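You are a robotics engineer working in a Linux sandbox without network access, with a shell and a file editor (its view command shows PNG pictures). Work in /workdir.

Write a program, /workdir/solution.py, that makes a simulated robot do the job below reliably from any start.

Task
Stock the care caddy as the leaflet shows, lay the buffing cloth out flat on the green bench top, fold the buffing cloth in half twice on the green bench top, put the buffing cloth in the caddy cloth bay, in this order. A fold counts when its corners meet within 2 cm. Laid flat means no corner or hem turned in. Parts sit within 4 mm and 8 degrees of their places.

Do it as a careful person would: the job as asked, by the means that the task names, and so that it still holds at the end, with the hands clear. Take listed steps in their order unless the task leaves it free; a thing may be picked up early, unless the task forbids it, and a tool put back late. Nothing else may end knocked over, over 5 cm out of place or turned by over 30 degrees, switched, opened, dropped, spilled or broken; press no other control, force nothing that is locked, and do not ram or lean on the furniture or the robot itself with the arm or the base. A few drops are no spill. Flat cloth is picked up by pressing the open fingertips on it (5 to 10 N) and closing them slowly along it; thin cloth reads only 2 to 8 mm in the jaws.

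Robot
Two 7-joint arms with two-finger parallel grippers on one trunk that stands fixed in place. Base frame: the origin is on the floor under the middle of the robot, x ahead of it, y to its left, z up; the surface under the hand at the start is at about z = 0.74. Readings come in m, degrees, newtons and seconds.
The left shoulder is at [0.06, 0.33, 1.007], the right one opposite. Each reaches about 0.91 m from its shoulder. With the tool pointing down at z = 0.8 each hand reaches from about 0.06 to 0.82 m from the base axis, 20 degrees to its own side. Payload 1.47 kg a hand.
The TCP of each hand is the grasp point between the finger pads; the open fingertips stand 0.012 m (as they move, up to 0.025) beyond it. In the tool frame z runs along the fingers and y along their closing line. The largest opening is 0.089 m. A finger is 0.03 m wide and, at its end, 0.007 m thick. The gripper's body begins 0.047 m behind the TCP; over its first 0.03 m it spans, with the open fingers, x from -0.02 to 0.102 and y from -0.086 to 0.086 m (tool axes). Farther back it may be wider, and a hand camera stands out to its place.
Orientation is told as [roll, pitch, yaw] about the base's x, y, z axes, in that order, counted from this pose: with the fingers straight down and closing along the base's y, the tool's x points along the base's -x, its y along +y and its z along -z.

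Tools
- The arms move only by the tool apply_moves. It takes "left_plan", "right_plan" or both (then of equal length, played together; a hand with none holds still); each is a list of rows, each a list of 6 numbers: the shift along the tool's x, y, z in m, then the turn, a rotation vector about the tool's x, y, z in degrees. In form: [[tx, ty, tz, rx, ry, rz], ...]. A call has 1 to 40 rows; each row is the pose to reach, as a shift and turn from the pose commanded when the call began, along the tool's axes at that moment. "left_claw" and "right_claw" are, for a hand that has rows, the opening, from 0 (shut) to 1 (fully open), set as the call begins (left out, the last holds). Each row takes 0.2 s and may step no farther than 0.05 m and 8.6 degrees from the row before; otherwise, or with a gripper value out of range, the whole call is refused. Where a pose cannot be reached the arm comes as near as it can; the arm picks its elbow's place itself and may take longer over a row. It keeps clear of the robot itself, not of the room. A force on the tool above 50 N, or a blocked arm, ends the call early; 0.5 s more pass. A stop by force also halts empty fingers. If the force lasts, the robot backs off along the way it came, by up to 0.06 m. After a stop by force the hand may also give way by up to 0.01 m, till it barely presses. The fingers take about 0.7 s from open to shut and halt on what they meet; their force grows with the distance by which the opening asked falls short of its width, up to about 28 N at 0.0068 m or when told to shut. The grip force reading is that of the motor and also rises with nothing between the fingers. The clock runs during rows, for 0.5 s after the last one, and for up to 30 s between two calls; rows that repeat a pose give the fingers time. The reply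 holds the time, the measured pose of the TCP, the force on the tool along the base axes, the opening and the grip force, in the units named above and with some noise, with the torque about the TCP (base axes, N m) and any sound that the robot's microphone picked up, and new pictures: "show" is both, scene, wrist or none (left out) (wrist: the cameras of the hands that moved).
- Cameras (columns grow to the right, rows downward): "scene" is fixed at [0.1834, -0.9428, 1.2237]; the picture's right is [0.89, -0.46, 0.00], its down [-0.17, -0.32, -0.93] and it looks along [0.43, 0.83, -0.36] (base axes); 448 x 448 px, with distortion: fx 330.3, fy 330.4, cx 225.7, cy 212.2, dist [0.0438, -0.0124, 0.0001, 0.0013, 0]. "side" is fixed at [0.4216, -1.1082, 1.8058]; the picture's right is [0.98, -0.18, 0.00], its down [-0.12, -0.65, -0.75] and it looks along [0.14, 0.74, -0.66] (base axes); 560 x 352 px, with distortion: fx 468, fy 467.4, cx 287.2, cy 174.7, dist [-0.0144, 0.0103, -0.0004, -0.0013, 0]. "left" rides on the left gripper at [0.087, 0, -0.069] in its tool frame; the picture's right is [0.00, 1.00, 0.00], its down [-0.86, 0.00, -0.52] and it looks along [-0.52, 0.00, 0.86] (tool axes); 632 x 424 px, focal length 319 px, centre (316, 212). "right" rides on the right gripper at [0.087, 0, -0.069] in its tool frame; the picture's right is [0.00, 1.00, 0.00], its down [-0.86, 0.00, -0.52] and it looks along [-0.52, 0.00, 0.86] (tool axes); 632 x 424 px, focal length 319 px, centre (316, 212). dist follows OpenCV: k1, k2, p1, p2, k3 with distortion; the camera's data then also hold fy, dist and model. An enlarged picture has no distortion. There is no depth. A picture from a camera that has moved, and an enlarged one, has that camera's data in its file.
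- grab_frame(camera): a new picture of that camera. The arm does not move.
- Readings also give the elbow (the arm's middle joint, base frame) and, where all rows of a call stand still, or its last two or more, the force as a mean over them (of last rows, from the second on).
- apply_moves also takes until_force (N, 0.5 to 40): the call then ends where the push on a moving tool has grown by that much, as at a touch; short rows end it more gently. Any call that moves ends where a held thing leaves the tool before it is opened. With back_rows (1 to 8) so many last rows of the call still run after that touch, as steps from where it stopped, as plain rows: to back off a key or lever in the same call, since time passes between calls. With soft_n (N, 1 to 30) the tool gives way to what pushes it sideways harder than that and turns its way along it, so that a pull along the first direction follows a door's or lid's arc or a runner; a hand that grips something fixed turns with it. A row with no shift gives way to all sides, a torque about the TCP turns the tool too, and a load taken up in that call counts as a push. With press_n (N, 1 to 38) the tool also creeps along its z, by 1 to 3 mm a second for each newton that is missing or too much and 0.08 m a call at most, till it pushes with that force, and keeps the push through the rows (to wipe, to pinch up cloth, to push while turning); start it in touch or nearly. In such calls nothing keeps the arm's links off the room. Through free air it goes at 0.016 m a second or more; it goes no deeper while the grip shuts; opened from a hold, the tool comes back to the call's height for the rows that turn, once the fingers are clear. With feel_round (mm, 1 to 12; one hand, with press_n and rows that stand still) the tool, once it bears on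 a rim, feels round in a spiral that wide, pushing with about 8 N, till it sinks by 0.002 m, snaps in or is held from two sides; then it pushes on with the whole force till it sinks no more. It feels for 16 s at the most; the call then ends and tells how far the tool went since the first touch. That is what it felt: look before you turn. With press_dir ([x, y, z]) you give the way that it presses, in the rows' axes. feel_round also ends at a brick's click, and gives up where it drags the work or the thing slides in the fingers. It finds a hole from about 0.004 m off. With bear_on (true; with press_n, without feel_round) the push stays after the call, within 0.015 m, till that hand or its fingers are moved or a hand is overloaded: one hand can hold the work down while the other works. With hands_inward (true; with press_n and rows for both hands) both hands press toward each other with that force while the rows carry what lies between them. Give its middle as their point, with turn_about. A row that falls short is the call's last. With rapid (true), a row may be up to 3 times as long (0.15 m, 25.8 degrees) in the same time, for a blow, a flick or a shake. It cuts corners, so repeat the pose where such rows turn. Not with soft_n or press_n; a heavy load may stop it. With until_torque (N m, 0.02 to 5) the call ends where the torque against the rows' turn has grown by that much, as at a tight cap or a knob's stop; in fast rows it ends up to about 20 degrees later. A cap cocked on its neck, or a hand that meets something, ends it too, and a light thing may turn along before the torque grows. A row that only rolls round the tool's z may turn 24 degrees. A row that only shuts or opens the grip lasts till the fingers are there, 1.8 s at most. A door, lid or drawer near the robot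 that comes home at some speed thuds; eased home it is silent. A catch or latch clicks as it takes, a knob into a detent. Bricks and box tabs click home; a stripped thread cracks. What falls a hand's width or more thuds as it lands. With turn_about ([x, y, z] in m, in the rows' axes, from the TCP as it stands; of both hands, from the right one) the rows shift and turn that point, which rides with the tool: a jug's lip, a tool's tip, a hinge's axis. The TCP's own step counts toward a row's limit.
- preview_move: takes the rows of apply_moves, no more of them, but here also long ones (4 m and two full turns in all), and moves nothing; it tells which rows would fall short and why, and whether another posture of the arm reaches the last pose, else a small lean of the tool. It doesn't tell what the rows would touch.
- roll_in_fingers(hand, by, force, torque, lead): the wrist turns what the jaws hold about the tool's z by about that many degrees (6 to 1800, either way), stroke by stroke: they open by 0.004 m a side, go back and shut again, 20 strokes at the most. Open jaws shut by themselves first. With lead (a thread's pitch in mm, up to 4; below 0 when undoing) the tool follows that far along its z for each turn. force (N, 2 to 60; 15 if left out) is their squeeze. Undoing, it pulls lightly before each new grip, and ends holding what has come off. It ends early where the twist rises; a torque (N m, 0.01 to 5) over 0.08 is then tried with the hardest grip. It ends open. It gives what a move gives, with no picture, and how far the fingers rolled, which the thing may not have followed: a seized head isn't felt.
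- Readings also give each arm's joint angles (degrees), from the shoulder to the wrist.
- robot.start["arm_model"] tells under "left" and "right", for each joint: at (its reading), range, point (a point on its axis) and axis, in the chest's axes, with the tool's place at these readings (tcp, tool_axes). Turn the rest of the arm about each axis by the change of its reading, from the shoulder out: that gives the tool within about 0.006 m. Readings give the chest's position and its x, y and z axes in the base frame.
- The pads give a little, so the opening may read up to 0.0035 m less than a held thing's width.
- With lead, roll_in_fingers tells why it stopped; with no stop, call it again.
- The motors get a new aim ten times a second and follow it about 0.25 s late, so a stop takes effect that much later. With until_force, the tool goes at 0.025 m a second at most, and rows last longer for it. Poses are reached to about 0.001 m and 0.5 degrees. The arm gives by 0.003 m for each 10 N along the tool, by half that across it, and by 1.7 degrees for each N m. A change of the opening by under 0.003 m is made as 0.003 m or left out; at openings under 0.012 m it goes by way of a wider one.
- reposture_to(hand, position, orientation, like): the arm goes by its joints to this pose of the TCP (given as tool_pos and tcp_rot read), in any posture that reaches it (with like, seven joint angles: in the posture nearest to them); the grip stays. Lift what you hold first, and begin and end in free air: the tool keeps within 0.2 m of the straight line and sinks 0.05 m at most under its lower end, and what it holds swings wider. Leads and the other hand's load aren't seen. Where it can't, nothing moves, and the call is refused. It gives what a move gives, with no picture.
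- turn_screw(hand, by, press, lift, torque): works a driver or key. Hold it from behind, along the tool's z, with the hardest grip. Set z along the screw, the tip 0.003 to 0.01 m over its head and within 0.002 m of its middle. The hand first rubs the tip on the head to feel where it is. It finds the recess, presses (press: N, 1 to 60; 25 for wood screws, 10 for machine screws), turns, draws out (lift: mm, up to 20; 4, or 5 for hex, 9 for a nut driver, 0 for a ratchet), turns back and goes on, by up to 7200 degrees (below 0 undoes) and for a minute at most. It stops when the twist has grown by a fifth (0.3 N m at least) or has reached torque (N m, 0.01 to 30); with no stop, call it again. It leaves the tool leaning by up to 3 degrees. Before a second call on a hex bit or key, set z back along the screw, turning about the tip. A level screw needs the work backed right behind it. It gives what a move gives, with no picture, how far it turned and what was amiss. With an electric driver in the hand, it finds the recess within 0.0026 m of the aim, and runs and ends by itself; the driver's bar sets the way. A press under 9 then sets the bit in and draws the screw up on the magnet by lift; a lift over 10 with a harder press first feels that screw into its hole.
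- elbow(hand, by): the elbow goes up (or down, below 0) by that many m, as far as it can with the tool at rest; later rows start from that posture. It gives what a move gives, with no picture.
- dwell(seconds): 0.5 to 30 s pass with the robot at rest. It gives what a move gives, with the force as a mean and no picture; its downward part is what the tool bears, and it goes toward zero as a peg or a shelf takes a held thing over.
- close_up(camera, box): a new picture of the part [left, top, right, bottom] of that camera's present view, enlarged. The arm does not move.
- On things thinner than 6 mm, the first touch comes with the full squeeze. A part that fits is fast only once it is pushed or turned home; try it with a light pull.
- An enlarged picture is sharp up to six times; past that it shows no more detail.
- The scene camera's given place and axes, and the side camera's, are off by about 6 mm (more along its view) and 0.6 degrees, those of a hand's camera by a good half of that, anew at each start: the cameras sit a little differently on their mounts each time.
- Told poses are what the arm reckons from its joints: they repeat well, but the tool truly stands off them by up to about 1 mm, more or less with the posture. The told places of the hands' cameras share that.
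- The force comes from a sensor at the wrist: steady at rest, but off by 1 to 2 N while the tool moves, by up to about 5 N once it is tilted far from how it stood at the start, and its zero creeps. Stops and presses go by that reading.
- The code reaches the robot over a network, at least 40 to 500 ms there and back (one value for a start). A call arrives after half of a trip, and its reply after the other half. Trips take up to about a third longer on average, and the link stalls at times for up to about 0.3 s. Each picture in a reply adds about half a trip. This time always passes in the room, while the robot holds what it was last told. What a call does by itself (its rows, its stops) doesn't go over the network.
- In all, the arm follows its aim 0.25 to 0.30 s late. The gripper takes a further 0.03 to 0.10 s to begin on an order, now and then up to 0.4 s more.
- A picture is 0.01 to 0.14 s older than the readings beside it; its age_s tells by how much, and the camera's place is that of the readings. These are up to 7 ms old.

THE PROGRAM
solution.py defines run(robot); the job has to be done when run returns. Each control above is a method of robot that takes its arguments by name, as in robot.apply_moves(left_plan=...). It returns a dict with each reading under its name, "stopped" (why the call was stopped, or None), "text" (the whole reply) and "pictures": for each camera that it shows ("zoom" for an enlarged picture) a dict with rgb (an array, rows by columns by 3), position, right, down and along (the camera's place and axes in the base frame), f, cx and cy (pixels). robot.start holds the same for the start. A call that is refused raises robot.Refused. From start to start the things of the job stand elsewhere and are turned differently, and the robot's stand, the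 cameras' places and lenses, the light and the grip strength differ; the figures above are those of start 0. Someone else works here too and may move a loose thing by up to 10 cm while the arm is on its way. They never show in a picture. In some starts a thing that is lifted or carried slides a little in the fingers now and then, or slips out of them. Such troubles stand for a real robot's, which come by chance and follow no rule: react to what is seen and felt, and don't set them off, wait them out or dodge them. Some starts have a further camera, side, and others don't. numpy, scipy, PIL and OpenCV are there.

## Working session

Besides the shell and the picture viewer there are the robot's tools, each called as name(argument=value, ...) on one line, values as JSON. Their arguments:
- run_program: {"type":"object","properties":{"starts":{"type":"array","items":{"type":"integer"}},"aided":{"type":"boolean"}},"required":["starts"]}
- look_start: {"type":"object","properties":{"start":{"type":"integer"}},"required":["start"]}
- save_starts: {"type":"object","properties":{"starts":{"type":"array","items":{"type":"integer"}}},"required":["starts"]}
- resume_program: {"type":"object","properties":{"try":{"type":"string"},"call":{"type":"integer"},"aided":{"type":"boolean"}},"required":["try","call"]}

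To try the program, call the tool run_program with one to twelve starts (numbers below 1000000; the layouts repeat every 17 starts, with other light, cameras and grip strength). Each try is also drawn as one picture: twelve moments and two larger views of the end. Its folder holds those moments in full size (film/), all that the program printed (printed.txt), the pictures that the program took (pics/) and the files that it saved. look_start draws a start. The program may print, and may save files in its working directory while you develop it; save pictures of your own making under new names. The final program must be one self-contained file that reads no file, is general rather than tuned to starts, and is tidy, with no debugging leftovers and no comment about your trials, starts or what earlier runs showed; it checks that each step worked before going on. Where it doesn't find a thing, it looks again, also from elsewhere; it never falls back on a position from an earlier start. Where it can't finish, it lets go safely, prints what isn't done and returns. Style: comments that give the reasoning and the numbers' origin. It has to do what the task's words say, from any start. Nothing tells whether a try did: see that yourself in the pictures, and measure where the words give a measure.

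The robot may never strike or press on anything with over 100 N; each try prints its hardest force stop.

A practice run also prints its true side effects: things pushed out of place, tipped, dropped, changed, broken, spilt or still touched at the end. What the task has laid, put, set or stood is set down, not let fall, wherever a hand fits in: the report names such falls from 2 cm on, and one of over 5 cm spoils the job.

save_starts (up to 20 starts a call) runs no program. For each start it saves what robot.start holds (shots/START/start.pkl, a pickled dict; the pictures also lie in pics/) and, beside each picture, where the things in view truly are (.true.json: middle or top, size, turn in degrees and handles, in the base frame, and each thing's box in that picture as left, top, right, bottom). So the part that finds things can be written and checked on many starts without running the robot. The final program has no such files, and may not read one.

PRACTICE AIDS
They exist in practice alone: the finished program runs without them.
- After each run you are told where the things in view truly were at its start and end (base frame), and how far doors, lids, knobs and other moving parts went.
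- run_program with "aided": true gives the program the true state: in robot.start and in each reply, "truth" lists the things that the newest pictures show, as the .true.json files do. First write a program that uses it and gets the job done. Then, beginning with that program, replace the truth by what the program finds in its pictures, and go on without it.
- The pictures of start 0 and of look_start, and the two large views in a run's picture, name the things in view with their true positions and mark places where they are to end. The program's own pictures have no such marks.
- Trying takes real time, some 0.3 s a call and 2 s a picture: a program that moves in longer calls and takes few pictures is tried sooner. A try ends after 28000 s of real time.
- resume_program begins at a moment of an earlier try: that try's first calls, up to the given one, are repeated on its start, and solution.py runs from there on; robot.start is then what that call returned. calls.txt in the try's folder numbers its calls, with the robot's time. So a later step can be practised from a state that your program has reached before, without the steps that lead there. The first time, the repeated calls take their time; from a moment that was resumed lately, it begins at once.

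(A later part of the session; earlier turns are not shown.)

```bash
cd /workdir; cat dev/a_motion.py
```

```text
import itertools

import cv2
import numpy as np
from scipy import ndimage, optimize
from scipy.spatial.distance import cdist
from scipy.spatial.transform import Rotation

HANDS = ("left", "right")
OTHER = {"left": "right", "right": "left"}
UP = np.array([0.0, 0.0, 1.0])
BENCH = 0.74                                # height of the bench top, as given

# ---------------------------------------------------------------------------
# The hand, from the robot's description
# ---------------------------------------------------------------------------
FINGERS_DOWN = np.diag([-1.0, 1.0, -1.0])   # tool axes at roll = pitch = yaw = 0
FULL_OPENING = 0.089
CAMERA_AT = np.array([0.087, 0.0, -0.069])  # in the tool's frame


class Failed(Exception):
    """A step could not be done; the text says which."""


def tip_length(opening):
    """How far the fingertips stand beyond the TCP. They swing on links, from
    0.012 m when open to 0.025 m (the values between: touched on the bench)."""
    return float(np.interp(opening, [0.0, 0.022, 0.044, 0.067, 0.089],
                           [0.0242, 0.025, 0.0237, 0.0195, 0.012]))


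def hand_boxes(opening):
    """The hand as boxes (two corners each, tool frame), measured in pictures
    of one hand taken by the other. The first ten are the fingers and their links."""
    tip, pad = tip_length(opening), opening / 2
    finger = [(0.0, 0.008, 0.008), (0.008, 0.040, 0.014), (0.040, 0.052, 0.024),
              (0.052, 0.064, 0.033), (0.064, 0.095, 0.044)]     # from and to (behind the tip), thickness
    boxes = [[(-0.016, side * pad, tip - end), (0.016, side * (pad + thick), tip - start)]
             for side in (1, -1) for start, end, thick in finger]
    boxes += [[(-0.024, -0.053, -0.100), (0.030, 0.053, -0.047)],     # body
              [(-0.038, -0.053, -0.190), (0.038, 0.053, -0.100)],
              [(-0.058, -0.016, -0.122), (-0.030, 0.016, -0.080)],    # box on its back
              [(0.030, -0.006, -0.130), (0.075, 0.006, -0.090)],      # the camera and its stalk
              [(0.073, -0.016, -0.100), (0.112, 0.016, -0.063)]]
    return np.array(boxes)


def box_points(box, spacing):
    """Points on a box's faces, corners included, at most `spacing` apart."""
    counts = np.ceil(np.abs(box[1] - box[0]) / spacing).astype(int) + 1
    index = np.indices(counts).reshape(3, -1).T
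    index = index[((index == 0) | (index == counts - 1)).any(1)]
    return box[0] + index / (counts - 1) * (box[1] - box[0])


def hand_points(opening, spacing=0.011):
    return np.vstack([box_points(box, spacing) for box in hand_boxes(opening)])


class Block:
    """An obstacle: a box whose upright edges are rounded by `radius`, so also a cylinder."""

    def __init__(self, centre, axes, half, radius=0.0):
        self.centre, self.axes, self.half, self.radius = centre, axes, np.array(half), radius

    def points(self):
        return self.centre + box_points(np.array([-self.half, self.half]), 0.05) @ self.axes.T

    def distance(self, points):
        beyond = np.maximum(np.abs((points - self.centre) @ self.axes) - self.half, 0)
        sideways = np.maximum(np.hypot(beyond[..., 0], beyond[..., 1]) - self.radius, 0)
        return np.hypot(sideways, beyond[..., 2])


def turn(axis, angle):
    """Rotation matrix about a unit axis, angle in radians (Rodrigues)."""
    x, y, z = axis
    cross = np.array([[0, -z, y], [z, 0, -x], [-y, x, 0]])
    return np.eye(3) + np.sin(angle) * cross + (1 - np.cos(angle)) * cross @ cross


def rotvec(matrix):
    return Rotation.from_matrix(matrix).as_rotvec()


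def heading(degrees):
    """Level unit vector at that angle from the base's x."""
    return np.array([np.cos(np.radians(degrees)), np.sin(np.radians(degrees)), 0.0])


def bearing(vector):
    return float(np.degrees(np.arctan2(vector[1], vector[0])))


def wrap(degrees, period=360.0):
    return (degrees + period / 2) % period - period / 2


def unit(vector):
    return np.asarray(vector, float) / max(np.linalg.norm(vector), 1e-9)


def at(xy, z):
    return np.array([xy[0], xy[1], z], float)


def attitude(yaw, lean=0.0, toward=0.0):
    """Tool axes: fingers down, turned by yaw, then leant so that the tips
    swing by `lean` degrees toward the heading `toward`."""
    return (turn(np.cross(heading(toward), UP), np.radians(lean))
            @ turn(UP, np.radians(yaw)) @ FINGERS_DOWN)


# ---------------------------------------------------------------------------
# Kinematics. The robot does not keep its arms off the room, so every path is
# first played through on this model.
# ---------------------------------------------------------------------------
class Chain:
    """One arm, built from robot.start["arm_model"]."""

    HAND = hand_points(0.06, spacing=0.035)

    def __init__(self, model, chest):
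        self.zero = np.radians(model["at"])
        self.limits = np.radians(model["range"])
        self.points = np.array(model["point"]) + chest
        self.axes = np.array([unit(a) for a in model["axis"]])
        self.tcp = np.array(model["tcp"]) + chest
        self.tool = np.array(model["tool_axes"]).T
        self.shoulder = self.points[0]

    def forward(self, q):
        """TCP, tool axes, and each joint's point and axis at the angles q."""
        rot, shift = np.eye(3), np.zeros(3)
        points, axes = np.empty((7, 3)), np.empty((7, 3))
        for i in range(7):
            points[i] = rot @ self.points[i] + shift
            axes[i] = rot @ self.axes[i]
            rot = rot @ turn(self.axes[i], q[i] - self.zero[i])
            shift = points[i] - rot @ self.points[i]
        return rot @ self.tcp + shift, rot @ self.tool, points, axes

    @staticmethod
    def swivel(points):
        """Angle of the elbow about the line shoulder-wrist; 0 is on top, and
        it grows toward the robot's left."""
        line = unit(points[4] - points[0])
        left = unit(np.cross(UP, line))
        elbow = points[3] - points[0]
        return np.arctan2(elbow @ left, elbow @ np.cross(line, left))

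    def solve(self, q, pos, rot, swivel=None, rounds=8):
        """Joint angles for a pose by least-norm steps from q, which is how
        the robot itself picks its elbow. None if the pose is not reached."""
        q = np.array(q, float)
        for _ in range(rounds):
            p, r, points, axes = self.forward(q)
            error = np.r_[pos - p, rotvec(rot @ r.T)]
            jac = np.vstack([np.cross(axes, p - points).T, axes.T])
            if swivel is not None:
                now = self.swivel(points)
                slope = [(self.swivel(self.forward(q + 1e-4 * e)[2]) - now) / 1e-4
                         for e in np.eye(7)]
                jac = np.vstack([jac, 0.2 * np.array(slope)])
                error = np.r_[error, 0.2 * (swivel - now)]
            if np.abs(error).max() < 3e-4:
                return q
            step = jac.T @ np.linalg.solve(jac @ jac.T + 1e-5 * np.eye(len(error)), error)
            q += step * min(1.0, 0.4 / np.abs(step).max())
        return None

    def posture(self, pos, rot, swivel):
        """Joint angles with the elbow above, swung by `swivel` (radians)."""
        azimuth = np.radians(bearing(pos - self.shoulder))
        sense = self.axes[0][2]        # the left arm counts its odd joints the other way
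        side = np.sign(swivel)
        seed = np.array([sense * (azimuth + 1.3 * side), 0.5 * abs(side),
                         -sense * 1.3 * side, 1.9, 0.0, 1.2, 0.0])
        r = self.forward(seed)[1]
        seed[6] = sense * np.arctan2(rot[:, 0] @ r[:, 1], rot[:, 0] @ r[:, 0])
        q = self.solve(seed, pos, rot, swivel, rounds=40)
        if q is None:
            return None
        q[0::2] = wrap(q[0::2], 2 * np.pi)
        return q

    def spheres(self, q):
        """Centres and radii of spheres round the links and on the hand. The
        housings at the elbow stand 0.115 m out to one side, those at the wrist 0.08 m."""
        p, r, points, axes = self.forward(q)
        elbow, wrist = points[3], points[4]
        housing = elbow + 0.07 * axes[3]
        arm = [elbow, housing, points[2], 0.6 * housing + 0.4 * wrist, 0.3 * elbow + 0.7 * wrist,
               wrist + 0.035 * axes[5], wrist - 0.035 * axes[5], points[6]]
        return (np.vstack([arm, p - 0.21 * r[:, 2], p + self.HAND @ r.T]),
                np.r_[np.full(9, 0.048), np.zeros(len(self.HAND))])


def between(start, goal, share, spin):
    """The pose part of the way from start to goal. `spin` adds whole turns
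    about the fingers' axis, to go round the way that joint 7 has room for."""
    (p0, r0), (p1, r1) = start, goal
    axis = np.cross(r0[:, 2], r1[:, 2])
    swing = np.arctan2(np.linalg.norm(axis), r0[:, 2] @ r1[:, 2])
    axis = unit(axis)
    rest = (turn(axis, swing) @ r0).T @ r1
    twist = np.arctan2(rest[1, 0], rest[0, 0]) + 2 * np.pi * spin
    return (p0 + share * (p1 - p0), turn(axis, share * swing) @ r0 @ turn(UP, share * twist),
            np.degrees(np.hypot(swing, twist)))


class Rig:
    """The robot, moved by poses in the base frame."""

    # Swivels of the elbows to choose from, the usual one first. The left elbow leans inward, away
    # from the wall, and so far that the upper arm does not pass the upright, where it could flip.
    SWIVELS = {"left": np.radians([-30, -45, -60, -15, -75, 20, 40]), "right": np.radians([0, -25, -50, 20])}
    # Room kept to the joints' ends (degrees): near them the robot swings its elbow.
    MARGIN = np.radians([[12, 12, 12, 22, 12, 12, 35], [12, 12, 12, 10, 12, 12, 35]])

    def __init__(self, robot):
        self.robot = robot
        self.now = robot.start
        chest = np.array(robot.start["chest position"])
        self.chain = {h: Chain(robot.start["arm_model"][h], chest) for h in HANDS}
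        self.mount = {h: np.zeros(6) for h in HANDS}   # the cameras' errors, once measured
        self.light = {}                                # the green top's colour in each
        self.wall_y = None
        self.obstacles = []      # Blocks that the whole arm keeps off

    def call(self, name, **args):
        reply = getattr(self.robot, name)(**args)
        if "left_tool_pos" in reply:
            self.now = reply
        return reply

    def pose(self, hand):
        rot = Rotation.from_euler("xyz", self.now[hand + "_tcp_rot"], degrees=True)
        return np.array(self.now[hand + "_tool_pos"]), rot.as_matrix() @ FINGERS_DOWN

    def joints(self):
        return {h: np.radians(self.now[h + "_joint angles"]) for h in HANDS}

    def opening(self, hand):
        return self.now[hand + "_gripper_width"]

    # -- planning -------------------------------------------------------------
    def room(self, joints, hands):
        """The least distance of these arms from the wall, the obstacles and the other arm. The
        robot itself halts where a link comes within 0.03 m of the other arm, so that much is taken off."""
        spheres = {h: self.chain[h].spheres(joints[h]) for h in HANDS}
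        (left, left_radii), (right, right_radii) = spheres.values()
        link = (left_radii[:, None] + right_radii) > 0
        least = (cdist(left, right) - left_radii[:, None] - right_radii - np.where(link, 0.035, 0.012)).min()
        for centres, radii in (spheres[h] for h in hands):
            if self.wall_y is not None:
                least = min(least, (self.wall_y - centres[:, 1] - radii).min())
            for block in self.obstacles:
                least = min(least, (block.distance(centres) - radii).min())
        return least

    def slack(self, joints, hands):
        """The least room that any joint has beyond its margin (radians). An upper arm that
        comes upright with the elbow bent sideways can flip over, so that counts as an end too."""
        least = np.inf
        for q, limits in ((joints[h], self.chain[h].limits) for h in hands):
            upright = max(abs(q[1]) - np.radians(15), 0.6 - abs(np.sin(q[2])))
            least = min(least, upright, (np.array([q - limits[:, 0], limits[:, 1] - q]) - self.MARGIN).min())
        return least

    def follow(self, joints, rows, lenient=False):
        """Joint angles after the hands' rows, or None if an arm falls short or comes
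        too near a joint's end or an obstacle (unless it is leaving). What was planned
        is done leniently, as an elbow is never quite where the plan had it."""
        slack = min(self.slack(joints, rows) - 0.03, 0) - 0.12 * lenient
        room = min(self.room(joints, rows) - 0.004, 0.008) - 0.004 * lenient
        joints = dict(joints)
        for poses in zip(*rows.values()):
            for hand, pose in zip(rows, poses):
                joints[hand] = self.chain[hand].solve(joints[hand], *pose)
                if joints[hand] is None:
                    return None
            if self.slack(joints, rows) < slack or self.room(joints, rows) < room:
                return None
        return joints

    def way(self, paths, joints=None, lenient=False):
        """The whole turns about the fingers (see `between`) with which the hands get along
        their paths, and the joint angles then; None for both if they can't."""
        joints = joints or self.joints()
        starts = {h: self.chain[h].forward(joints[h])[:2] for h in paths}
        for turns in itertools.product((0, 1, -1), repeat=len(paths)):
            spins = dict(zip(paths, turns))
            end = self.follow(joints, self.rows(starts, paths, 0.05, 12.0, spins), lenient)
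            if end is not None:
                return spins, end
        return None, None

    def postures(self, poses, choices=None, room=0.012):
        """One after another, the joint angles that put these hands at their poses with that much room."""
        found = {h: {} for h in poses}
        orders = itertools.product(*(range(len(self.SWIVELS[h][:choices])) for h in poses))
        for order in sorted(orders, key=sum):
            joints = self.joints()
            for hand, i in zip(poses, order):
                if i not in found[hand]:
                    found[hand][i] = self.chain[hand].posture(*poses[hand], self.SWIVELS[hand][i])
                joints[hand] = found[hand][i]
                if found[hand].get(0) is None:      # out of reach, whatever the elbow does
                    return
            if all(q is not None for q in joints.values()):
                if self.slack(joints, poses) >= 0 and self.room(joints, poses) >= room:
                    yield joints

    def rehearsals(self, paths, choices=None, room=0.012):
        """One after another, the joint angles at the paths' first poses from which the hands get through the rest."""
        starts = {h: path[0] for h, path in paths.items()}
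        rows = self.rows(starts, {h: path[1:] for h, path in paths.items()}, 0.06, 15.0)
        return (joints for joints in self.postures(starts, choices, room) if self.follow(joints, rows) is not None)

    def rehearse(self, paths, choices=None):
        return next(self.rehearsals(paths, choices), None)

    def fits(self, hand, poses):
        """Whether the hand, in its usual posture, can go through these poses."""
        return self.rehearse({hand: poses}, choices=1) is not None

    @staticmethod
    def rows(starts, paths, step, degrees, spins=None):
        """The hands' paths, cut alike into rows of at most step and degrees."""
        here = dict(starts)
        rows = {h: [] for h in paths}
        for i in range(len(next(iter(paths.values())))):
            spin = {h: spins[h] if spins and i == 0 else 0 for h in paths}
            count = max(max(np.linalg.norm(paths[h][i][0] - here[h][0]) / step,
                            between(here[h], paths[h][i], 0, spin[h])[2] / degrees) for h in paths)
            count = max(1, int(np.ceil(count)))
            for h in paths:
                rows[h] += [between(here[h], paths[h][i], k / count, spin[h])[:2]
                            for k in range(1, count + 1)]
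                here[h] = paths[h][i]
        return rows

    # -- moving ---------------------------------------------------------------
    def play(self, paths, step=0.04, degrees=8.0, hold=0, grip=None, anyway=False, **options):
        """Move the hands together through their lists of (position, axes).
        `anyway` is for short moves that must not be refused, such as letting go and lifting off."""
        spins = self.way(paths)[0] or self.way(paths, lenient=True)[0]
        if spins is None and not anyway:
            raise Failed(f"there is no clear way for the {' and '.join(paths)} arm")
        starts = {h: self.pose(h) for h in paths}
        rows = {h: r + r[-1:] * hold for h, r in self.rows(starts, paths, step, degrees, spins).items()}
        for first in range(0, len(next(iter(rows.values()))), 40):
            for h in paths:
                pos, rot = starts[h]
                part = rows[h][first:first + 40]
                options[h + "_plan"] = [np.r_[(p - pos) @ rot, np.degrees(rotvec(rot.T @ r))].tolist()
                                        for p, r in part]
                if grip is not None:
                    options[h + "_claw"] = float(np.clip(grip / FULL_OPENING, 0, 1))
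                starts[h] = part[-1]
            reply = self.call("apply_moves", **options)
            if reply["stopped"]:
                break
        return reply

    def go(self, hand, pos, rot=None, **options):
        rot = self.pose(hand)[1] if rot is None else rot
        return self.play({hand: [(np.asarray(pos, float), rot)]}, **options)

    def grip(self, hands, opening, rows=1, **options):
        """Set the opening (m) with the arms at rest."""
        for h in [hands] if isinstance(hands, str) else hands:
            options[h + "_plan"] = [[0.0] * 6] * rows
            options[h + "_claw"] = float(np.clip(opening / FULL_OPENING, 0, 1))
        return self.call("apply_moves", **options)

    def swing_elbow(self, hand, goal=None, tolerance=8.0):
        """Bring the elbow to where it is at the joint angles `goal`, or to its usual place. The robot
        goes there by its joints; in steps of 25 degrees that leaves the tool where it is."""
        chain, (pos, rot), joints = self.chain[hand], self.pose(hand), self.joints()
        now = chain.swivel(chain.forward(joints[hand])[2])
        swivel = self.SWIVELS[hand][0] if goal is None else chain.swivel(chain.forward(goal)[2])
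        last = chain.posture(pos, rot, swivel)
        if last is None or np.abs(last - joints[hand]).max() < np.radians(tolerance):
            return
        if self.slack({**joints, hand: last}, [hand]) < -0.2 or self.room({**joints, hand: last}, [hand]) < 0:
            return
        count = int(np.ceil(abs(swivel - now) / np.radians(25) + 1e-6))
        for value in np.linspace(now, swivel, count + 1)[1:]:
            q = chain.posture(pos, rot, value)
            try:
                if q is not None:
                    self.call("reposture_to", hand=hand, position=pos.tolist(),
                              orientation=list(self.now[hand + "_tcp_rot"]), like=np.degrees(q).tolist())
            except self.robot.Refused:
                return

    def prepare(self, paths):
        """Swing the elbows, if need be, so that the hands get along these paths. False if they can't."""
        if self.way(paths)[0] is not None:
            return True
        room = min(self.room(self.joints(), paths) - 0.004, 0.012)
        for joints in itertools.islice(self.rehearsals({h: [self.pose(h)] + p for h, p in paths.items()}, room=room), 3):
            for hand in paths:
                self.swing_elbow(hand, joints[hand], 2.0)
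            if self.way(paths)[0] is not None:
                return True
        return self.way(paths, lenient=True)[0] is not None
```

```bash
cd /workdir; cat dev/d_bench.py; cat dev/dbg.py dev/quiet.py dev/r1.py dev/c1.py dev/sum.py dev/story.py dev/h_run.py
```

```text
# ---------------------------------------------------------------------------
# What is known of the room, and getting about in it
# ---------------------------------------------------------------------------
HOVER = 0.90        # TCP height at which the fingertips clear the tallest bottle by 0.02 m


class Bench:
    """Looks round, keeps track of the things, and takes the hands from place to place."""

    def __init__(self, robot):
        self.rig = Rig(robot)
        self.steps = leaflet_steps()
        self.parts = sum(self.steps, [])
        self.caddy = self.leaflet = self.front = self.heap = None
        self.views = [hand_view(self.rig, hand, robot.start) for hand in HANDS]
        self.map_room()

    # -- the room ---------------------------------------------------------------
    def map_room(self):
        """The bench's edges, the leaflet and the caddy, from the pictures so far."""
        front, left = green_edges(self.views)
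        self.front = self.front if front is None else front
        if left is not None:
            self.rig.wall_y = left - 0.012      # the edge is good to that much
        self.leaflet = Leaflet.find(self.views)
        self.rig.obstacles = [] if self.leaflet is None else Leaflet.blocks(self.leaflet)
        self.caddy = self.caddy or Caddy.find(self.views)

    def look_round(self):
        """Get the arms ready, find the caddy and measure the cameras' mounts on it."""
        rig = self.rig
        # The hands start with joint 7 near its end, where the elbows would swing out.
        rig.play({"left": [(rig.pose("left")[0], attitude(150))],
                  "right": [(rig.pose("right")[0], attitude(-120))]})
        for hand in HANDS:
            rig.swing_elbow(hand)
        if rig.wall_y is None:
            self.views.append(self.look_from("left", [(rig.pose("left")[0], attitude(90))]))
            self.map_room()
        self.park("left")
        for spot in ((0.55, -0.15), (0.55, 0.1), (0.5, -0.4)):
            if self.caddy is None:
                self.views.append(self.overview("right", spot, 0.42))
                self.map_room()
        if self.caddy is None:
            raise Failed("the caddy is not to be seen")
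        self.calibrate()
        self.views.append(self.overview("right", self.caddy.point((-0.10, 0.06), BENCH), 0.42))
        self.map_room()
        for part in self.parts:
            best = 0.0
            for view in self.views[::-1]:
                pose, value = part.find(view, self.mask(view, part), self.floor()) if best < 0.6 else (None, 0)
                if pose is not None and value > best:
                    part.pose, best = pose, value

    def calibrate(self):
        """Pockets leave 1 mm of play and the camera's place is told to 3.5 mm only.
        Seen from three sides, the caddy's edges give both its pose and that error."""
        centre = self.caddy.point((0, -0.08), HOVER + 0.01)
        azimuth = bearing(centre - self.rig.chain["right"].shoulder)
        views = [self.look_from("right", [self.leant("right", centre - back * heading(yaw), attitude(yaw))
                                          for back in (0.0, 0.03, -0.03, 0.06)])
                 for yaw in azimuth + np.array([290, 180, 70])]
        self.caddy = Caddy.find(views, self.caddy.pose[:2])
        if self.caddy is None:
            raise Failed("the caddy is not to be seen")
        self.caddy.fit(views)
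        self.rig.mount["right"] = self.caddy.fit(views, mount=np.zeros(6))
        self.views[HANDS.index("right")].seat(self.rig.mount["right"])
        self.views += views

    # -- getting about ----------------------------------------------------------
    def leant(self, hand, pos, rot):
        """The pose, with the fingers leant outward (or, close by, inward) as
        far as the arm's reach needs; or None."""
        outward = at(pos - self.rig.chain[hand].shoulder, 0)
        for lean in np.radians([0, 10, 20, 30]) * np.sign(np.linalg.norm(outward) - 0.45):
            pose = pos, turn(np.cross(unit(outward), UP), lean) @ rot
            if self.rig.fits(hand, [pose]):
                return pose
        return None

    def travel(self, hand, pose, **options):
        """Go to a pose above the things on the bench; if the straight way is barred,
        by way of a point where the arm and the wrist are in the middle of their ranges."""
        rig, shoulder = self.rig, self.rig.chain[hand].shoulder
        pos, rot = rig.pose(hand)
        if pos[2] < HOVER - 0.05:
            path = {hand: [self.leant(hand, at(pos, HOVER), rot) or (at(pos, HOVER), rot)]}
            rig.prepare(path)
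            rig.play(path, anyway=True)

        def via(end, height):
            azimuth = bearing(end[0] - shoulder)
            point = at(shoulder + 0.42 * heading(azimuth), max(end[0][2], height))
            point[1] = min(point[1], (rig.wall_y or 1) - 0.2)
            return point, attitude(azimuth + 180)

        for _ in range(3):
            rig.swing_elbow(hand, tolerance=25 if hand == "right" else 60)
            start = rig.pose(hand)
            paths = [[pose]] + [[via(end, height) for end in ends] + [pose]
                                for height in (0.98, 1.12) for ends in ([pose], [start], [start, pose])]
            path = next((path for path in paths if rig.prepare({hand: path})), None)
            if path is not None or not rig.fits(hand, [pose]):
                break
            # Boxed in at the edge of its range: toward that middle there is always more room.
            print("   BOXED", hand)
            middle = via(start, 1.02)[0], attitude(bearing(-start[1][:, 0]))
            rig.go(hand, *between(start, middle, 0.5, 0)[:2], step=0.015, degrees=4, anyway=True)
        reply = rig.play({hand: path or [pose]}, **options)
        if reply["stopped"] or np.linalg.norm(rig.pose(hand)[0] - pose[0]) > 0.01:
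            raise Failed(f"the {hand} hand did not get to {np.round(pose[0], 3)}")

    def park(self, hand):
        """Out of the other hand's way and sight."""
        y = min(0.48, (self.rig.wall_y or 0.45) - 0.11) if hand == "left" else -0.3
        pos = np.array([0.38, y, 1.0])
        if np.linalg.norm(self.rig.pose(hand)[0] - pos) > 0.02:
            self.travel(hand, (pos, attitude(180)), grip=0.03)

    def look_from(self, hand, poses):
        """A picture from the first of these poses that the arm can take."""
        for pose in poses:
            if pose is not None and self.rig.fits(hand, [pose]):
                self.travel(hand, pose, hold=1)
                return hand_view(self.rig, hand)
        raise Failed(f"the {hand} hand cannot get its camera there")

    def overview(self, hand, spot, height, yaws=(180, 150, 210, 120, 240), lean=18):
        """A picture from `height` above the bench, nearly straight down on the spot."""
        poses = []
        for back in (0.0, 0.05, 0.1, 0.15):
            for yaw in yaws:
                rot = attitude(yaw, lean, yaw + 180)
                eye = at(spot, BENCH + height) - (back, 0, 0)
                poses.append((eye - rot @ CAMERA_AT, rot))
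        return self.look_from(hand, poses)

    # -- the things -------------------------------------------------------------
    def floor(self, near=None, radius=0.0):
        """Points 4 mm apart where a loose part can be: on the bench, on the caddy or in its bay."""
        points = level_grid(*REACHED, 0.004, BENCH).reshape(-1, 3)
        if near is not None:
            points = points[np.linalg.norm(points[:, :2] - near[:2], axis=1) < radius]
        # The bench goes on 0.02 m in front of its green top.
        keep = ((points[:, 0] > (self.front or 0) - 0.015) & (points[:, 1] < (self.rig.wall_y or 1))
                & (np.abs(points[:, 1] - self.caddy.pose[1] - 0.1) < 0.5))
        for block in self.rig.obstacles:
            keep &= block.distance(points) > 0.006
        points[:, 2] = self.caddy.height(points)
        return points[keep]

    def mask(self, view, but=None):
        """The picture without the leaflet, and without the parts that stand in front of `but`."""
        def away(part):
            return np.inf if part is None or part.pose is None else np.linalg.norm((part.pose[0] - view.pos)[:2])

        bodies = [block.points() for block in self.rig.obstacles]
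        if but is not None and but.shape.main == "grey" and self.front is not None:
            # The room's floor, seen past the bench's front, is grey too.
            bodies.append(level_grid((self.front - 0.62, -1), (self.front, 1), 0.04, BENCH).reshape(-1, 3))
        for part in self.parts:
            if away(part) < away(but):
                bodies += part.shape.bodies(*part.pose)
        return view.without(bodies, margin=2)

    def note_parts(self, view, parts, fallen=False):
        """Update these parts' poses from a picture; gives those that it shows."""
        shown = []
        for part in parts:
            mask, found = self.mask(view, part), (None, 0)
            if part.pose is not None:
                middle = part.block().centre
                found = part.find(view, mask, self.floor(middle, 0.012), not part.upright())
            if found[0] is None:
                found = max((part.find(view, mask, self.floor(), f) for f in {False, fallen}), key=lambda r: r[1])
            if found[0] is not None:
                part.pose, part.sure = found
                shown.append(part)
        return shown

    def hunt(self, part, last=None):
        """Look for a part, standing or fallen, from one place after another."""
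        last = last if part.pose is None else part.pose[0]
        part.pose = None
        spots = [self.caddy.point(xy, BENCH) for xy in ((-0.15, -0.08), (-0.1, 0.25), (0.05, -0.15))]
        for yaws in ((180, 150, 210), (100, 120, 80), (270, 250, 290)):
            for spot in ([] if last is None else [last + 0.09 * heading(yaws[0] + 180)]) + spots:
                try:
                    view = self.overview("right", spot, 0.34, yaws, lean=8)
                except Failed:
                    continue
                self.note_parts(view, [p for p in self.parts if p is not part and not p.seated])
                if self.note_parts(view, [part], fallen=True):
                    return
        raise Failed(f"the {part.name} is not to be seen")

    def clearance(self, points, poses, but=None):
        """The least distance of these points, taken to each of the poses, from the
        other things. The caddy and the bench count 0.01 m more: nothing there tips over."""
        points = np.vstack([pos + points @ rot.T for pos, rot in poses])
        blocks = self.rig.obstacles + [p.block() for p in self.parts if p is not but and p.pose is not None]
        firm = min(self.caddy.distance(points).min(), points[:, 2].min() - BENCH)
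        return min([block.distance(points).min() for block in blocks] + [firm + 0.01 * (firm > 0.001)])

    def free_spots(self, part):
        """A few places on the green top, near the part, that are well clear of everything else."""
        points = level_grid((self.front + 0.05, self.caddy.pose[1] - 0.2),
                            (self.caddy.pose[0] + 0.05, self.caddy.pose[1] + 0.35), 0.02, BENCH).reshape(-1, 3)
        blocks = self.rig.obstacles + [p.block() for p in self.parts if p is not part and p.pose is not None]
        room = np.min([block.distance(points) for block in blocks + [self.caddy]], 0)
        merit = np.minimum(room, 0.07) - 0.1 * np.linalg.norm(points - part.pose[0], axis=1)
        spots = []
        for point in points[np.argsort(-merit)]:
            if len(spots) < 4 and all(np.linalg.norm(point - spot) > 0.05 for spot in spots):
                spots.append(point)
        return spots

    def recheck_caddy(self, view):
        """Fit the caddy's pose afresh to a close picture. False, with the caddy
        found anew, if it is not where it was."""
        filled, mask = [p.key for p in self.parts if p.seated], self.mask(view)
        fresh = Caddy(self.caddy.pose)
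        fresh.fit([view], [mask], filled)
        if fresh.misfit > 0.6:
            fresh = Caddy.find([view], self.caddy.pose[:2]) or fresh
            fresh.fit([view], [mask], filled)
        moved = np.linalg.norm((fresh.pose - self.caddy.pose) * (1, 1, 0.1))
        self.misfit = fresh.misfit
        if fresh.misfit < 0.6:
            self.caddy = fresh
            for part in self.parts:
                part.pose = part.seat(fresh) if part.seated else part.pose
        return moved < 0.004 or fresh.misfit > 0.6

    def shows_seated(self, view, part):
        """Whether the part's edges above the rim are where they are when it stands in its pocket."""
        seat, mask = part.seat(self.caddy), self.mask(view, part)
        pose, agreed = part.refine(view, mask, seat, 0.004, part.depth + 0.001)
        likeness = part.shape.likeness(view, pose[0][None], pose[1], mask, part.depth + 0.001)[0]
        print('     seat',part.key,(pose[0]-seat[0])*1e3,round(agreed,2),round(likeness,2))
        return agreed > 0.4 and likeness > 0.2 and np.linalg.norm(pose[0] - seat[0]) < 0.0025


# ======================= DEBUG =======================
import time,pickle,traceback
np.set_printoptions(precision=1,suppress=True,linewidth=170)
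_Rig=Rig
class Rig(_Rig):
    def __init__(s,robot):
        super().__init__(robot); s.truth={}; s.t0=time.time(); s.n=0; s.note(robot.start); s.tag=''; s.log=[]
    def note(s,r):
        for t in r.get('truth') or []: s.truth[t['name']]=t
    def call(s,name,**a):
        try: r=super().call(name,**a)
        except s.robot.Refused as e: print('   REFUSED',name,e,a.get('hand'),a.get('like'),np.degrees(s.joints()[a.get('hand','left')])); raise
        s.note(r); s.n+=1
        if 'other arm' in r['text']: print('   ARMS',round(s.room(s.joints(),[]),3),[np.degrees(q).round().tolist() for q in s.joints().values()])
        for l in r['text'].split('\n'):
            if not l.startswith(('left_','right_','clock','chest','stops so far','taken','left joints allow','right joints allow')) and 'times; it has' not in l and 'as much as was asked' not in l and l.strip(): s.log.append(f'{s.n} {l}'); QUIET and any(q in l for q in QUIET) or print('   !',s.n,l[:160])
        return r
    def say(s,tag,h):
        r=s.now
        print(f"#{s.n} {tag} t={r['clock']} rt={time.time()-s.t0:.0f} {h[0]} p={r[h+'_tool_pos']} F={r[h+'_wrist_force']} w={r[h+'_gripper_width']} g={r[h+'_finger_force']} sw={np.degrees(Chain.swivel(s.chain[h].forward(s.joints()[h])[2])):.0f}",flush=True)
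    def cloth(s):
        t=s.truth['buffing cloth']; print('  cloth',t['own_corners'],t['lies_open'],t['top_z']); return np.array(t['own_corners'])
    def play(s,paths,**k):
        try: return super().play(paths,**k)
        except Failed:
            J=s.joints(); rows=s.rows({h:s.pose(h) for h in paths},paths,0.04,10.)
            for ps in zip(*rows.values()):
                J2=dict(J,**{h:s.chain[h].solve(J[h],*p) for h,p in zip(rows,ps)}); bad=any(q is None for q in J2.values())
                if bad or s.slack(J2,rows)<0 or s.room(J2,rows)<0.008:
                    print('   WHY',list(rows),[(p[0]*1000).round() for p in ps],[np.degrees(q).round() for q in J.values()],None if bad else (round(s.slack(J2,rows),2),round(s.room(J2,rows),3))); break
                J=J2
            raise
QUIET=[]
_hand_view=hand_view
def hand_view(rig,hand,reply=None):
    reply=reply or rig.call('grab_frame',camera=hand)
    v=_hand_view(rig,hand,reply); v.n=rig.n
    import sys
    pickle.dump(dict(pic=reply['pictures'].get('zoom') or reply['pictures'][hand],hand=hand,mount=rig.mount[hand],light=v.light,read={k:x for k,x in rig.now.items() if k not in('pictures','text')},truth=dict(rig.truth),who=sys._getframe(1).f_code.co_name),open(f'p{rig.n:03d}{hand[0]}.pkl','wb'))
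    return v
# all prints go to a file, not to the reply
import builtins
_lf=open('log.txt','w')
def print(*a,**k): k.pop('flush',0); builtins.print(*a,file=_lf,flush=True,**k)
def _tr(s,g):
    t=s.rig.truth.get(g.part.name)
    if not t: return ''
    f,a=g.part_at(*s.rig.pose('right')); return (np.array(t['centre'])-f-a[:,2]*g.part.shape.height/2)@s.rig.pose('right')[1]*1e3,t['tilt']
def _d0(s,L):
    g=L['grasp']; print(f"#{s.rig.n} {g.part.key} up={g.part.upright()} yaw{g.yaw} p{g.pitch} sure={g.part.sure:.2f} low",(L['pose'][0]-g.part.pose[0])@L['rot']*1e3,round(L['agreed'],2),L['stopped'] or '')
def _d(s,L):
    g=L['grasp']; print(f"     held w={s.rig.opening('right')} dy={s.dy*1e3:.1f}",L['values']*[1e3,57.3],'match %.2f still %.2f'%(L['match'],L['still']),'true',*_tr(s,g))
def _d2(s,L):
    g=L['grasp']; f=g.part_at(*s.rig.pose('right'))[0]; print('     in:',L['miss'][:2]*1e3,(f-L['seat'])*1e3,'misfit',round(s.bench.misfit,2),'t',s.rig.now['clock'])
Stocker.debug=_d; Stocker.debug2=_d2; Stocker.debug0=_d0
def run(robot):
    b=Bench(robot)
    try:
        b.look_round(); print('cad',b.caddy.pose*[1e3,1e3,57.3],round(b.caddy.misfit,2),[p.key for p in b.parts if p.pose is None])
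        Stocker(b).stock()
    except Exception: print(traceback.format_exc()[-600:])
    print('rt',round(time.time()-b.rig.t0),b.rig.now['clock'],[p.key for p in b.parts if not p.seated])
VAR={}
def _snap(s,tag):
    g=s.rig; cam='side' if 'side' in g.robot.start['pictures'] or getattr(g,'hasside',False) else 'scene'
    if not hasattr(g,'sv'): g.sv=View(g.robot.start['pictures'].get(cam) or g.call('grab_frame',camera=cam)['pictures'][cam])
    hs=list(s.holding) or None
    c=np.mean([s.fingertip(h) for h in hs],0) if hs else s.spot.copy(); c=(c+at(s.middle,(c[2]+BENCH)/2))/2
    u=g.sv.project(c); r=g.sv.f*0.22/np.linalg.norm(c-g.sv.pos); H,W=g.sv.rgb.shape[:2]
    u=np.clip(u,[1.5*r,r],[W-1.5*r,H-r])
    p=g.call('close_up',camera=cam,box=[int(u[0]-1.5*r),int(u[1]-r),int(u[0]+1.5*r),int(u[1]+r)])['pictures']['zoom']
    pickle.dump(dict(pic=p,truth=dict(g.truth)),open(f'x{g.n:03d}_{tag}.pkl','wb'))
def _cd(s,tag,hands,*a):
    r=s.rig.now; f=lambda v:np.round(np.array(v)*1e3).astype(int).tolist()
    if tag=='sides':
        o=a[0]; q,stray=o.quadrangle(); t=s.rig.truth.get('buffing cloth'); s.open=1 if s.folds else o.area/SIDE**2
        print(f"#{s.rig.n} t={r['clock']:.0f} LOOK folds={s.folds} open={o.area/SIDE**2:.2f} whole={o.whole} sides",f(np.linalg.norm(q-np.roll(q,1,0),axis=1)),'stray',f(stray),'mid',f(o.centre[:2]),*(['truth',f(t['own_corners']),t['lies_open'],t['top_z']] if t else []))
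        return
    if tag not in ('carried','open','op','up'): print(f"#{s.rig.n} t={r['clock']:.0f} {tag}",*[f"{h[0]}{f(s.fingertip(h))} yaw{bearing(-s.rig.pose(h)[1][:,0])%360:.0f} ln{np.degrees(np.arccos(-s.rig.pose(h)[1][2,2])):.0f} sw{np.degrees(Chain.swivel(s.rig.chain[h].forward(s.rig.joints()[h])[2])):.0f} F{r[h+'_wrist_force']} w{r[h+'_gripper_width']*1e3:.1f}" for h in hands],*[f(x) for x in a])
    if tag in SNAP: _snap(s,tag)
    if tag in WRIST and s.open>0.4:
        for h in hands:
            p=s.rig.call('close_up',camera=h,box=[196,190,436,350])['pictures']['zoom']; pickle.dump(dict(pic=p),open(f'w{s.rig.n:03d}_{tag}_{h[0]}.pkl','wb'))
SNAP=(); WRIST=()
Cloth.debug=_cd; Cloth.variant=lambda s,k,d:VAR.get(k,d)
VAR['rounds']=18
def run(robot):
    b=Bench(robot); g=b.rig
    try:
        b.look_round(); print('cad',b.caddy.pose*[1e3,1e3,57.3],round(b.caddy.misfit,2),[p.key for p in b.parts if p.pose is None],b.front,g.wall_y)
        Stocker(b).stock()
    except Exception: print(traceback.format_exc()[-900:])
    try:
        print('CLOTH',g.n)
        Cloth(b).stow(); print('DONE')
    except Exception: print(traceback.format_exc()[-900:])
    for h in HANDS: b.park(h)
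    print('rt',round(time.time()-g.t0),g.now['clock'],[p.key for p in b.parts if not p.seated])
import sys,glob,re
for d in sorted(glob.glob(f'/workdir/runs/{sys.argv[1]}_*'),key=lambda s:int(s.split('start')[1])):
    out=[]
    for l in open(d+'/log.txt'):
        if 'LOOK' in l:
            m=re.search(r'folds=(\w+) open=([\d.]+)',l); out.append(('F'+m[1]+':' if m[1]!='None' else '')+m[2].lstrip('0'))
        elif ' chose ' in l:
            v=eval('['+l.split('] [')[-1]); out.append(('I' if v[3] else 'a')+('<' if v[1]<0 else '>')+(str(v[0]) if v[0] else '')+('s' if v[2]<200 else ''))
        elif ' trail ' in l: out.append('T')
        elif ' stretched' in l: out[-1]+='+'
        elif 'With the cloth' in l: out.append('!!'+l[16:50].strip())
        elif 'BOXED' in l: out.append('BOX')
        elif l.startswith('DONE'): out.append('DONE')
        elif l.startswith('rt'): out.append(l.strip())
        elif 'Error' in l or 'Failed:' in l: out.append('['+l.strip()[-60:]+']')
    print(d.split('/')[-1],' '.join(out))
# story.py RUN_startS [from [to]]: top views and side snapshots in order
exec(open('/workdir/dev/ld.py').read())
import os
ims=[]; N=int(os.environ.get('N',330))
for spec in sys.argv[1:]:
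    run,*r=spec.split(':'); lo=int(r[0]) if r and r[0] else 0; hi=int(r[1]) if len(r)>1 else 9999
    run=run.replace('/','_start')
    fs=sorted(glob.glob(f'runs/{run}/p*r.pkl')+([] if os.environ.get('TOP') else glob.glob(f'runs/{run}/x*.pkl')),key=lambda f:int(os.path.basename(f)[1:4]))
    for f in fs:
        b=os.path.basename(f); n=int(b[1:4])
        if not lo<=n<=hi: continue
        if b[0]=='x':
            im=pickle.load(open(f,'rb'))['pic']['rgb'][:,:,::-1]; h,w=im.shape[:2]; im=np.ascontiguousarray(im[:,max(w-h,0)//2:max(w-h,0)//2+h])
        else:
            d=pickle.load(open(f,'rb'))
            if d['who'] not in ('look','enlarged') or d['pic']['f']<345: continue
            v=load(f); o=outline_of(v)
            if o is None: continue
            im=draw_outline(v,o,d['truth'].get('buffing cloth',{}).get('own_corners'),size=N,span=max(0.25,np.ptp(o.points,axis=0).max()+0.07))
        im=cv2.resize(im,(N,N),interpolation=cv2.INTER_AREA); cv2.putText(im,run.split('start')[1]+' '+b[1:-4],(4,16),0,0.5,(255,255,255),2); ims.append(im)
montage(ims,min(1980//N,len(ims)),size=(N,N)); print(len(ims))


# ---------------------------------------------------------------------------
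# The job
# ---------------------------------------------------------------------------
def run(robot):
    bench = Bench(robot)
    try:
        bench.look_round()
        Stocker(bench).stock()
        Cloth(bench).stow()
    except (Failed, robot.Refused) as trouble:
        print(f"Not done: {trouble}.")
    for hand in HANDS:
        bench.park(hand)
```

```bash
cd /workdir; python3 dev/sum.py 036; for s in 1 2 15 0 4; do echo == $s; grep -n "folds=[012]" -A4 runs/036_start$s/log.txt | cut -c1-230 | head -24; done
```

```text
036_start0 .26 a>+ .21 a>+ .24 a>+ .29 T .47 a>+ .60 I<+ F0:.97 F1:.48 .47 I<+ .50 I>+ .55 a>+ .39 T .33 a>+ .73 I<+ .91 I>+ .98 a>+ .95 a>+ .90 a>+ [<run_path>.Failed: the cloth is not folded and in its bay] rt 1692 1129.2 []
036_start1 .22 a>+ .27 a>+ .25 a>+ .25 T .42 a>++ .61 a>+ .82 I<+ .95 a>+ .82 a>+ .67 a>+ .85 I>++++ .75 I<+ F0:.99 F1:.50 .26 a>+ .36 a>+ .30 a>45+ .43 T [<run_path>.Failed: the cloth is not folded and in its bay] rt 1692 1150.0 []
036_start2 .24 a>+ .63 I<+ F0:.99 F1:.49 .22 a>+ .29 a>+ .25 a>+ .21 T .21 a>+ .28 a>45+ .51 a>+ .43 a>+ .32 T .32 a>+ .34 a>+ .31 a>+ .37 a>+ .70 I>+ [<run_path>.Failed: the cloth is not folded and in its bay] rt 1564 958.6 []
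036_start3 .22 a>+ .23 a>90+ .40 a>+ .79 I<+ .97 I>+ .98 I<+ .92 a>+ .90 I<+ .98 I> .94 a>+ .85 I>+ .84 I<+ .91 a>+ .81 I<+ .92 a>+ .89 a>+ .86 I<+ .98 I>+ [<run_path>.Failed: the cloth is not folded and in its bay] rt 1702 1214.8 []
036_start4 .24 a>+ .22 a>90+ .27 a>90+ .83 I<+ .97 a>+ .86 I<+ .96 I>+ .91 I<+ .95 I>+ .94 I<+ .91 I>+ .89 I>+ .82 a>+ .85 I<+ F0:.99 .50 I<+ .44 a>+ .43 a>+ [<run_path>.Failed: the cloth is not folded and in its bay] rt 1630 1113.6 []
036_start5 .21 a>+ .26 a>+ .26 a>+ .23 T .35 a>45+ .28 a>45+ .27 a>45+ .30 a>45+ .30 T .37 a>+ .45 a>+ .45 a>+ .45 a>45+ .53 T .27 a>+ .37 a>45+ .49 a>+ .65 a>+ [<run_path>.Failed: the cloth is not folded and in its bay] rt 1445 863.1 []
036_start6 .21 a>+ .22 a>90+ .31 a>+ .54 T .49 a>+ .93 a>+ .83 I<+ .89 a>+ .88 a>+ .88 a>+ .80 a>+ .85 a>+ .87 a>+ .87 a>+ .80 a>+ .84 I<+ .95 a>+ .86 I>++++ [<run_path>.Failed: the cloth is not folded and in its bay] rt 1657 1104.8 []
036_start7 .24 a>+ .38 a>+ .88 I<+ .91 I>+++ .93 I<+ .91 a>+ .94 I<+ .91 I>+++ .93 I<+ .88 a>+ .85 I>+++ .76 I<+ .91 a>+ .83 I<+ .88 a>+ .83 I<+ .92 a>+ .86 I>+++ [<run_path>.Failed: the cloth is not folded and in its bay] rt 1702 1142.5 []
036_start10 .19 a>+ .58 a>90++ .59 T .36 T .33 a>+ .43 a>++ .42 a>90++ .27 a>45++ .31 T .41 a>+ .76 a>++ .85 a>+ .81 I<+ 1.00 a>++ .82 a>++ .34 a>+ .58 a>+ .77 a>++ [<run_path>.Failed: the cloth is not folded and in its bay] rt 1696 1165.1 []
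036_start12 .20 a>+ .52 a>+ .58 I<+ .97 a>++ .89 I<+ 1.00 a>+ .81 I<+ .80 a>+ .81 I<+ .76 a>+ .81 I<+ .78 a>+ .81 I<+ .70 a>+ .77 I<+ .78 a>+ .77 a>+ .72 I<+ [<run_path>.Failed: the cloth is not folded and in its bay] rt 1752 1169.0 []
036_start13 .19 a>++ .22 a>45+ .30 a>45+ .31 T .29 a>++ .47 a>90+ .52 a>+ .51 I<+ .98 a>45 .95 a>+ .90 a>+ .80 I<+ .86 a>+ .80 I<+ .80 a>+ .81 I<+ .77 a>+ .80 I<+ [<run_path>.Failed: the cloth is not folded and in its bay] rt 1742 1121.8 []
036_start15 .19 a>s+ .24 a>90+ .41 a>+ .76 a>+ .84 I<+ .87 a>+ .95 I<+ F0:1.00 F1:.50 .25 a>+ .62 a>+ .70 I<+ .86 a>+ .88 I<+ .87 a>+ .94 I<+ .93 a>+ .89 I<+ [<run_path>.Failed: the cloth is not folded and in its bay] rt 1434 945.4 []
== 1
101:#370 t=862 LOOK folds=0 open=0.99 whole=True sides [300, 295, 292, 286] stray 5 mid [560, 154] truth [[709, 298, 741], [697, 9, 742], [408, 9, 741], [428, 305, 741]] 0.98 0.752
102-#379 t=888 shut r[556, 24, 742] yaw267 ln0 sw-2 F[0.9, -0.4, 7.2] w2.9 l[569, 287, 741] yaw267 ln1 sw-31 F[-1.0, 0.8, 7.8] w2.9
103-#380 t=893 laid r[470, 5, 746] yaw270 ln0 sw-3 F[0.5, 0.2, 0.8] w2.9 l[470, 265, 747] yaw270 ln1 sw-23 F[0.6, 0.0, 0.4] w2.9
104:#388 t=907 LOOK folds=1 open=0.50 whole=True sides [149, 293, 145, 302] stray 7 mid [530, 135] truth [[601, 284, 741], [601, -6, 741], [598, -18, 741], [598, 280, 741]] 0.5 0.752
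105-#396 t=927 shut l[532, 131, 742] yaw179 ln1 sw-31 F[0.5, 0.9, 7.5] w11.3
106-#397 t=933 laid l[523, 168, 746] yaw180 ln0 sw-30 F[0.3, -0.1, -0.1] w10.8
107-#405 t=947 LOOK folds=None open=0.26 whole=True sides [108, 150, 249, 145] stray 28 mid [517, 93] truth [[541, 52, 746], [579, 50, 741], [520, -32, 741], [503, 123, 741]] 0.27 0.789
108-#405 t=947 chose [595, 176, 748] [518, -31, 748] [57, 824, 8] [0, 1, 250, 0]
== 2
44:#178 t=279 LOOK folds=0 open=0.99 whole=True sides [292, 295, 294, 291] stray 6 mid [516, 158] truth [[374, 10, 741], [662, 12, 744], [661, 303, 741], [364, 298, 741]] 0.98 0.75
45-#187 t=300 shut r[521, 30, 742] yaw272 ln0 sw-1 F[-0.9, -0.9, 6.6] w2.9 l[516, 289, 742] yaw271 ln1 sw-31 F[-1.5, 1.0, 6.9] w2.9
46-#188 t=305 laid r[420, 7, 745] yaw270 ln0 sw-2 F[-0.3, -0.2, 0.3] w2.9 l[420, 265, 747] yaw270 ln0 sw-22 F[-0.4, 0.5, 0.3] w2.9
47:#196 t=316 LOOK folds=1 open=0.49 whole=True sides [146, 291, 143, 296] stray 9 mid [484, 136] truth [[549, -14, 742], [551, -11, 747], [555, 280, 742], [552, 281, 741]] 0.48 0.765
48-#205 t=337 shut l[486, 130, 742] yaw180 ln0 sw-31 F[0.3, -0.4, 5.9] w4.8
49-#206 t=343 laid l[474, 170, 748] yaw180 ln1 sw-29 F[-0.3, -1.0, 4.1] w4.8
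50-#215 t=358 LOOK folds=None open=0.22 whole=True sides [141, 140, 134, 139] stray 12 mid [470, 122] truth [[530, 51, 741], [536, 54, 744], [518, 85, 741], [506, 83, 741]] 0.22 0.781
51-#215 t=358 chose [428, 196, 748] [535, 55, 748] [0, 265, 0] [0, 1, 250, 0]
== 15
75:#288 t=484 LOOK folds=0 open=1.00 whole=True sides [298, 295, 293, 288] stray 2 mid [452, 207] truth [[302, 60, 742], [595, 60, 743], [599, 352, 743], [310, 357, 741]] 0.97 0.752
76-#296 t=505 shut r[450, 77, 742] yaw268 ln0 sw-0 F[0.8, 0.1, 5.6] w2.9 l[457, 340, 742] yaw269 ln0 sw-41 F[-0.9, 0.5, 7.4] w2.9
77-#297 t=510 laid r[365, 55, 746] yaw270 ln0 sw-1 F[0.0, -0.3, 1.0] w2.9 l[366, 316, 748] yaw270 ln0 sw-40 F[0.3, -0.5, 0.0] w2.9
78:#305 t=521 LOOK folds=1 open=0.50 whole=True sides [148, 294, 143, 300] stray 4 mid [427, 185] truth [[495, 34, 741], [497, 41, 747], [498, 334, 746], [496, 332, 742]] 0.49 0.754
79-#312 t=535 shut l[427, 181, 743] yaw180 ln0 sw-40 F[0.6, 0.5, 7.1] w10.8
80-#313 t=541 laid l[418, 216, 747] yaw180 ln0 sw-40 F[0.4, -0.5, 0.1] w10.3
81-#324 t=559 LOOK folds=None open=0.25 whole=True sides [223, 142, 115, 163] stray 45 mid [417, 144] truth [[421, 32, 741], [484, 93, 757], [465, 133, 741], [385, 197, 741]] 0.26 0.788
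82-#324 t=559 chose [495, 222, 748] [422, 32, 748] [754, 959, 11] [0, 1, 250, 0]
== 0
61:#227 t=494 LOOK folds=0 open=0.97 whole=True sides [294, 292, 285, 288] stray 8 mid [464, 151] truth [[314, 9, 742], [598, 2, 741], [608, 291, 741], [320, 295, 741]] 0.96 0.752
62-#236 t=520 shut r[463, 24, 742] yaw269 ln0 sw-2 F[-1.2, -0.4, 7.6] w2.8 l[469, 280, 742] yaw269 ln1 sw-42 F[-1.9, -0.1, 6.7] w2.8
63-#237 t=526 laid r[376, 7, 746] yaw270 ln0 sw-2 F[-0.5, 0.0, 0.4] w2.8 l[376, 261, 748] yaw270 ln1 sw-40 F[-0.3, -0.6, 0.8] w2.8
64:#245 t=539 LOOK folds=1 open=0.48 whole=True sides [148, 289, 137, 296] stray 8 mid [440, 135] truth [[504, -15, 741], [503, -9, 743], [506, 280, 742], [503, 283, 741]] 0.48 0.765
65-#252 t=562 shut l[442, 129, 742] yaw181 ln1 sw-25 F[0.3, -0.8, 6.7] w4.1
66-#252 t=562 laid l[442, 129, 742] yaw181 ln1 sw-25 F[0.3, -0.8, 6.7] w4.1
67-#264 t=585 LOOK folds=None open=0.47 whole=True sides [145, 273, 144, 297] stray 26 mid [437, 138] truth [[506, -6, 741], [505, 0, 743], [489, 287, 742], [486, 290, 741]] 0.47 0.768
68-#264 t=585 chose [345, 268, 744] [365, -8, 744] [952, 760, 753] [0, -1, 270, 1]
== 4
114:#429 t=936 LOOK folds=0 open=0.99 whole=True sides [290, 297, 285, 300] stray 8 mid [475, 157] truth [[329, 305, 744], [329, 11, 741], [614, 9, 754], [617, 298, 747]] 0.97 0.754
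115-#437 t=955 shut r[478, 27, 742] yaw271 ln1 sw-1 F[-1.6, -0.2, 6.8] w2.3 l[475, 290, 742] yaw271 ln0 sw-42 F[-0.4, -0.7, 7.0] w2.3
116-#438 t=961 laid r[371, 3, 746] yaw270 ln0 sw-1 F[0.6, -0.1, 0.1] w2.3 l[371, 268, 748] yaw270 ln0 sw-41 F[0.4, 0.1, 1.1] w2.3
117-#446 t=973 LOOK folds=None open=0.50 whole=True sides [297, 146, 301, 146] stray 12 mid [431, 136] truth [[488, 288, 741], [501, -8, 741], [498, -13, 756], [501, 276, 745]] 0.5 0.756
118-#446 t=973 chose [359, 289, 744] [358, -16, 744] [847, 898, 803] [0, -1, 270, 1]
```

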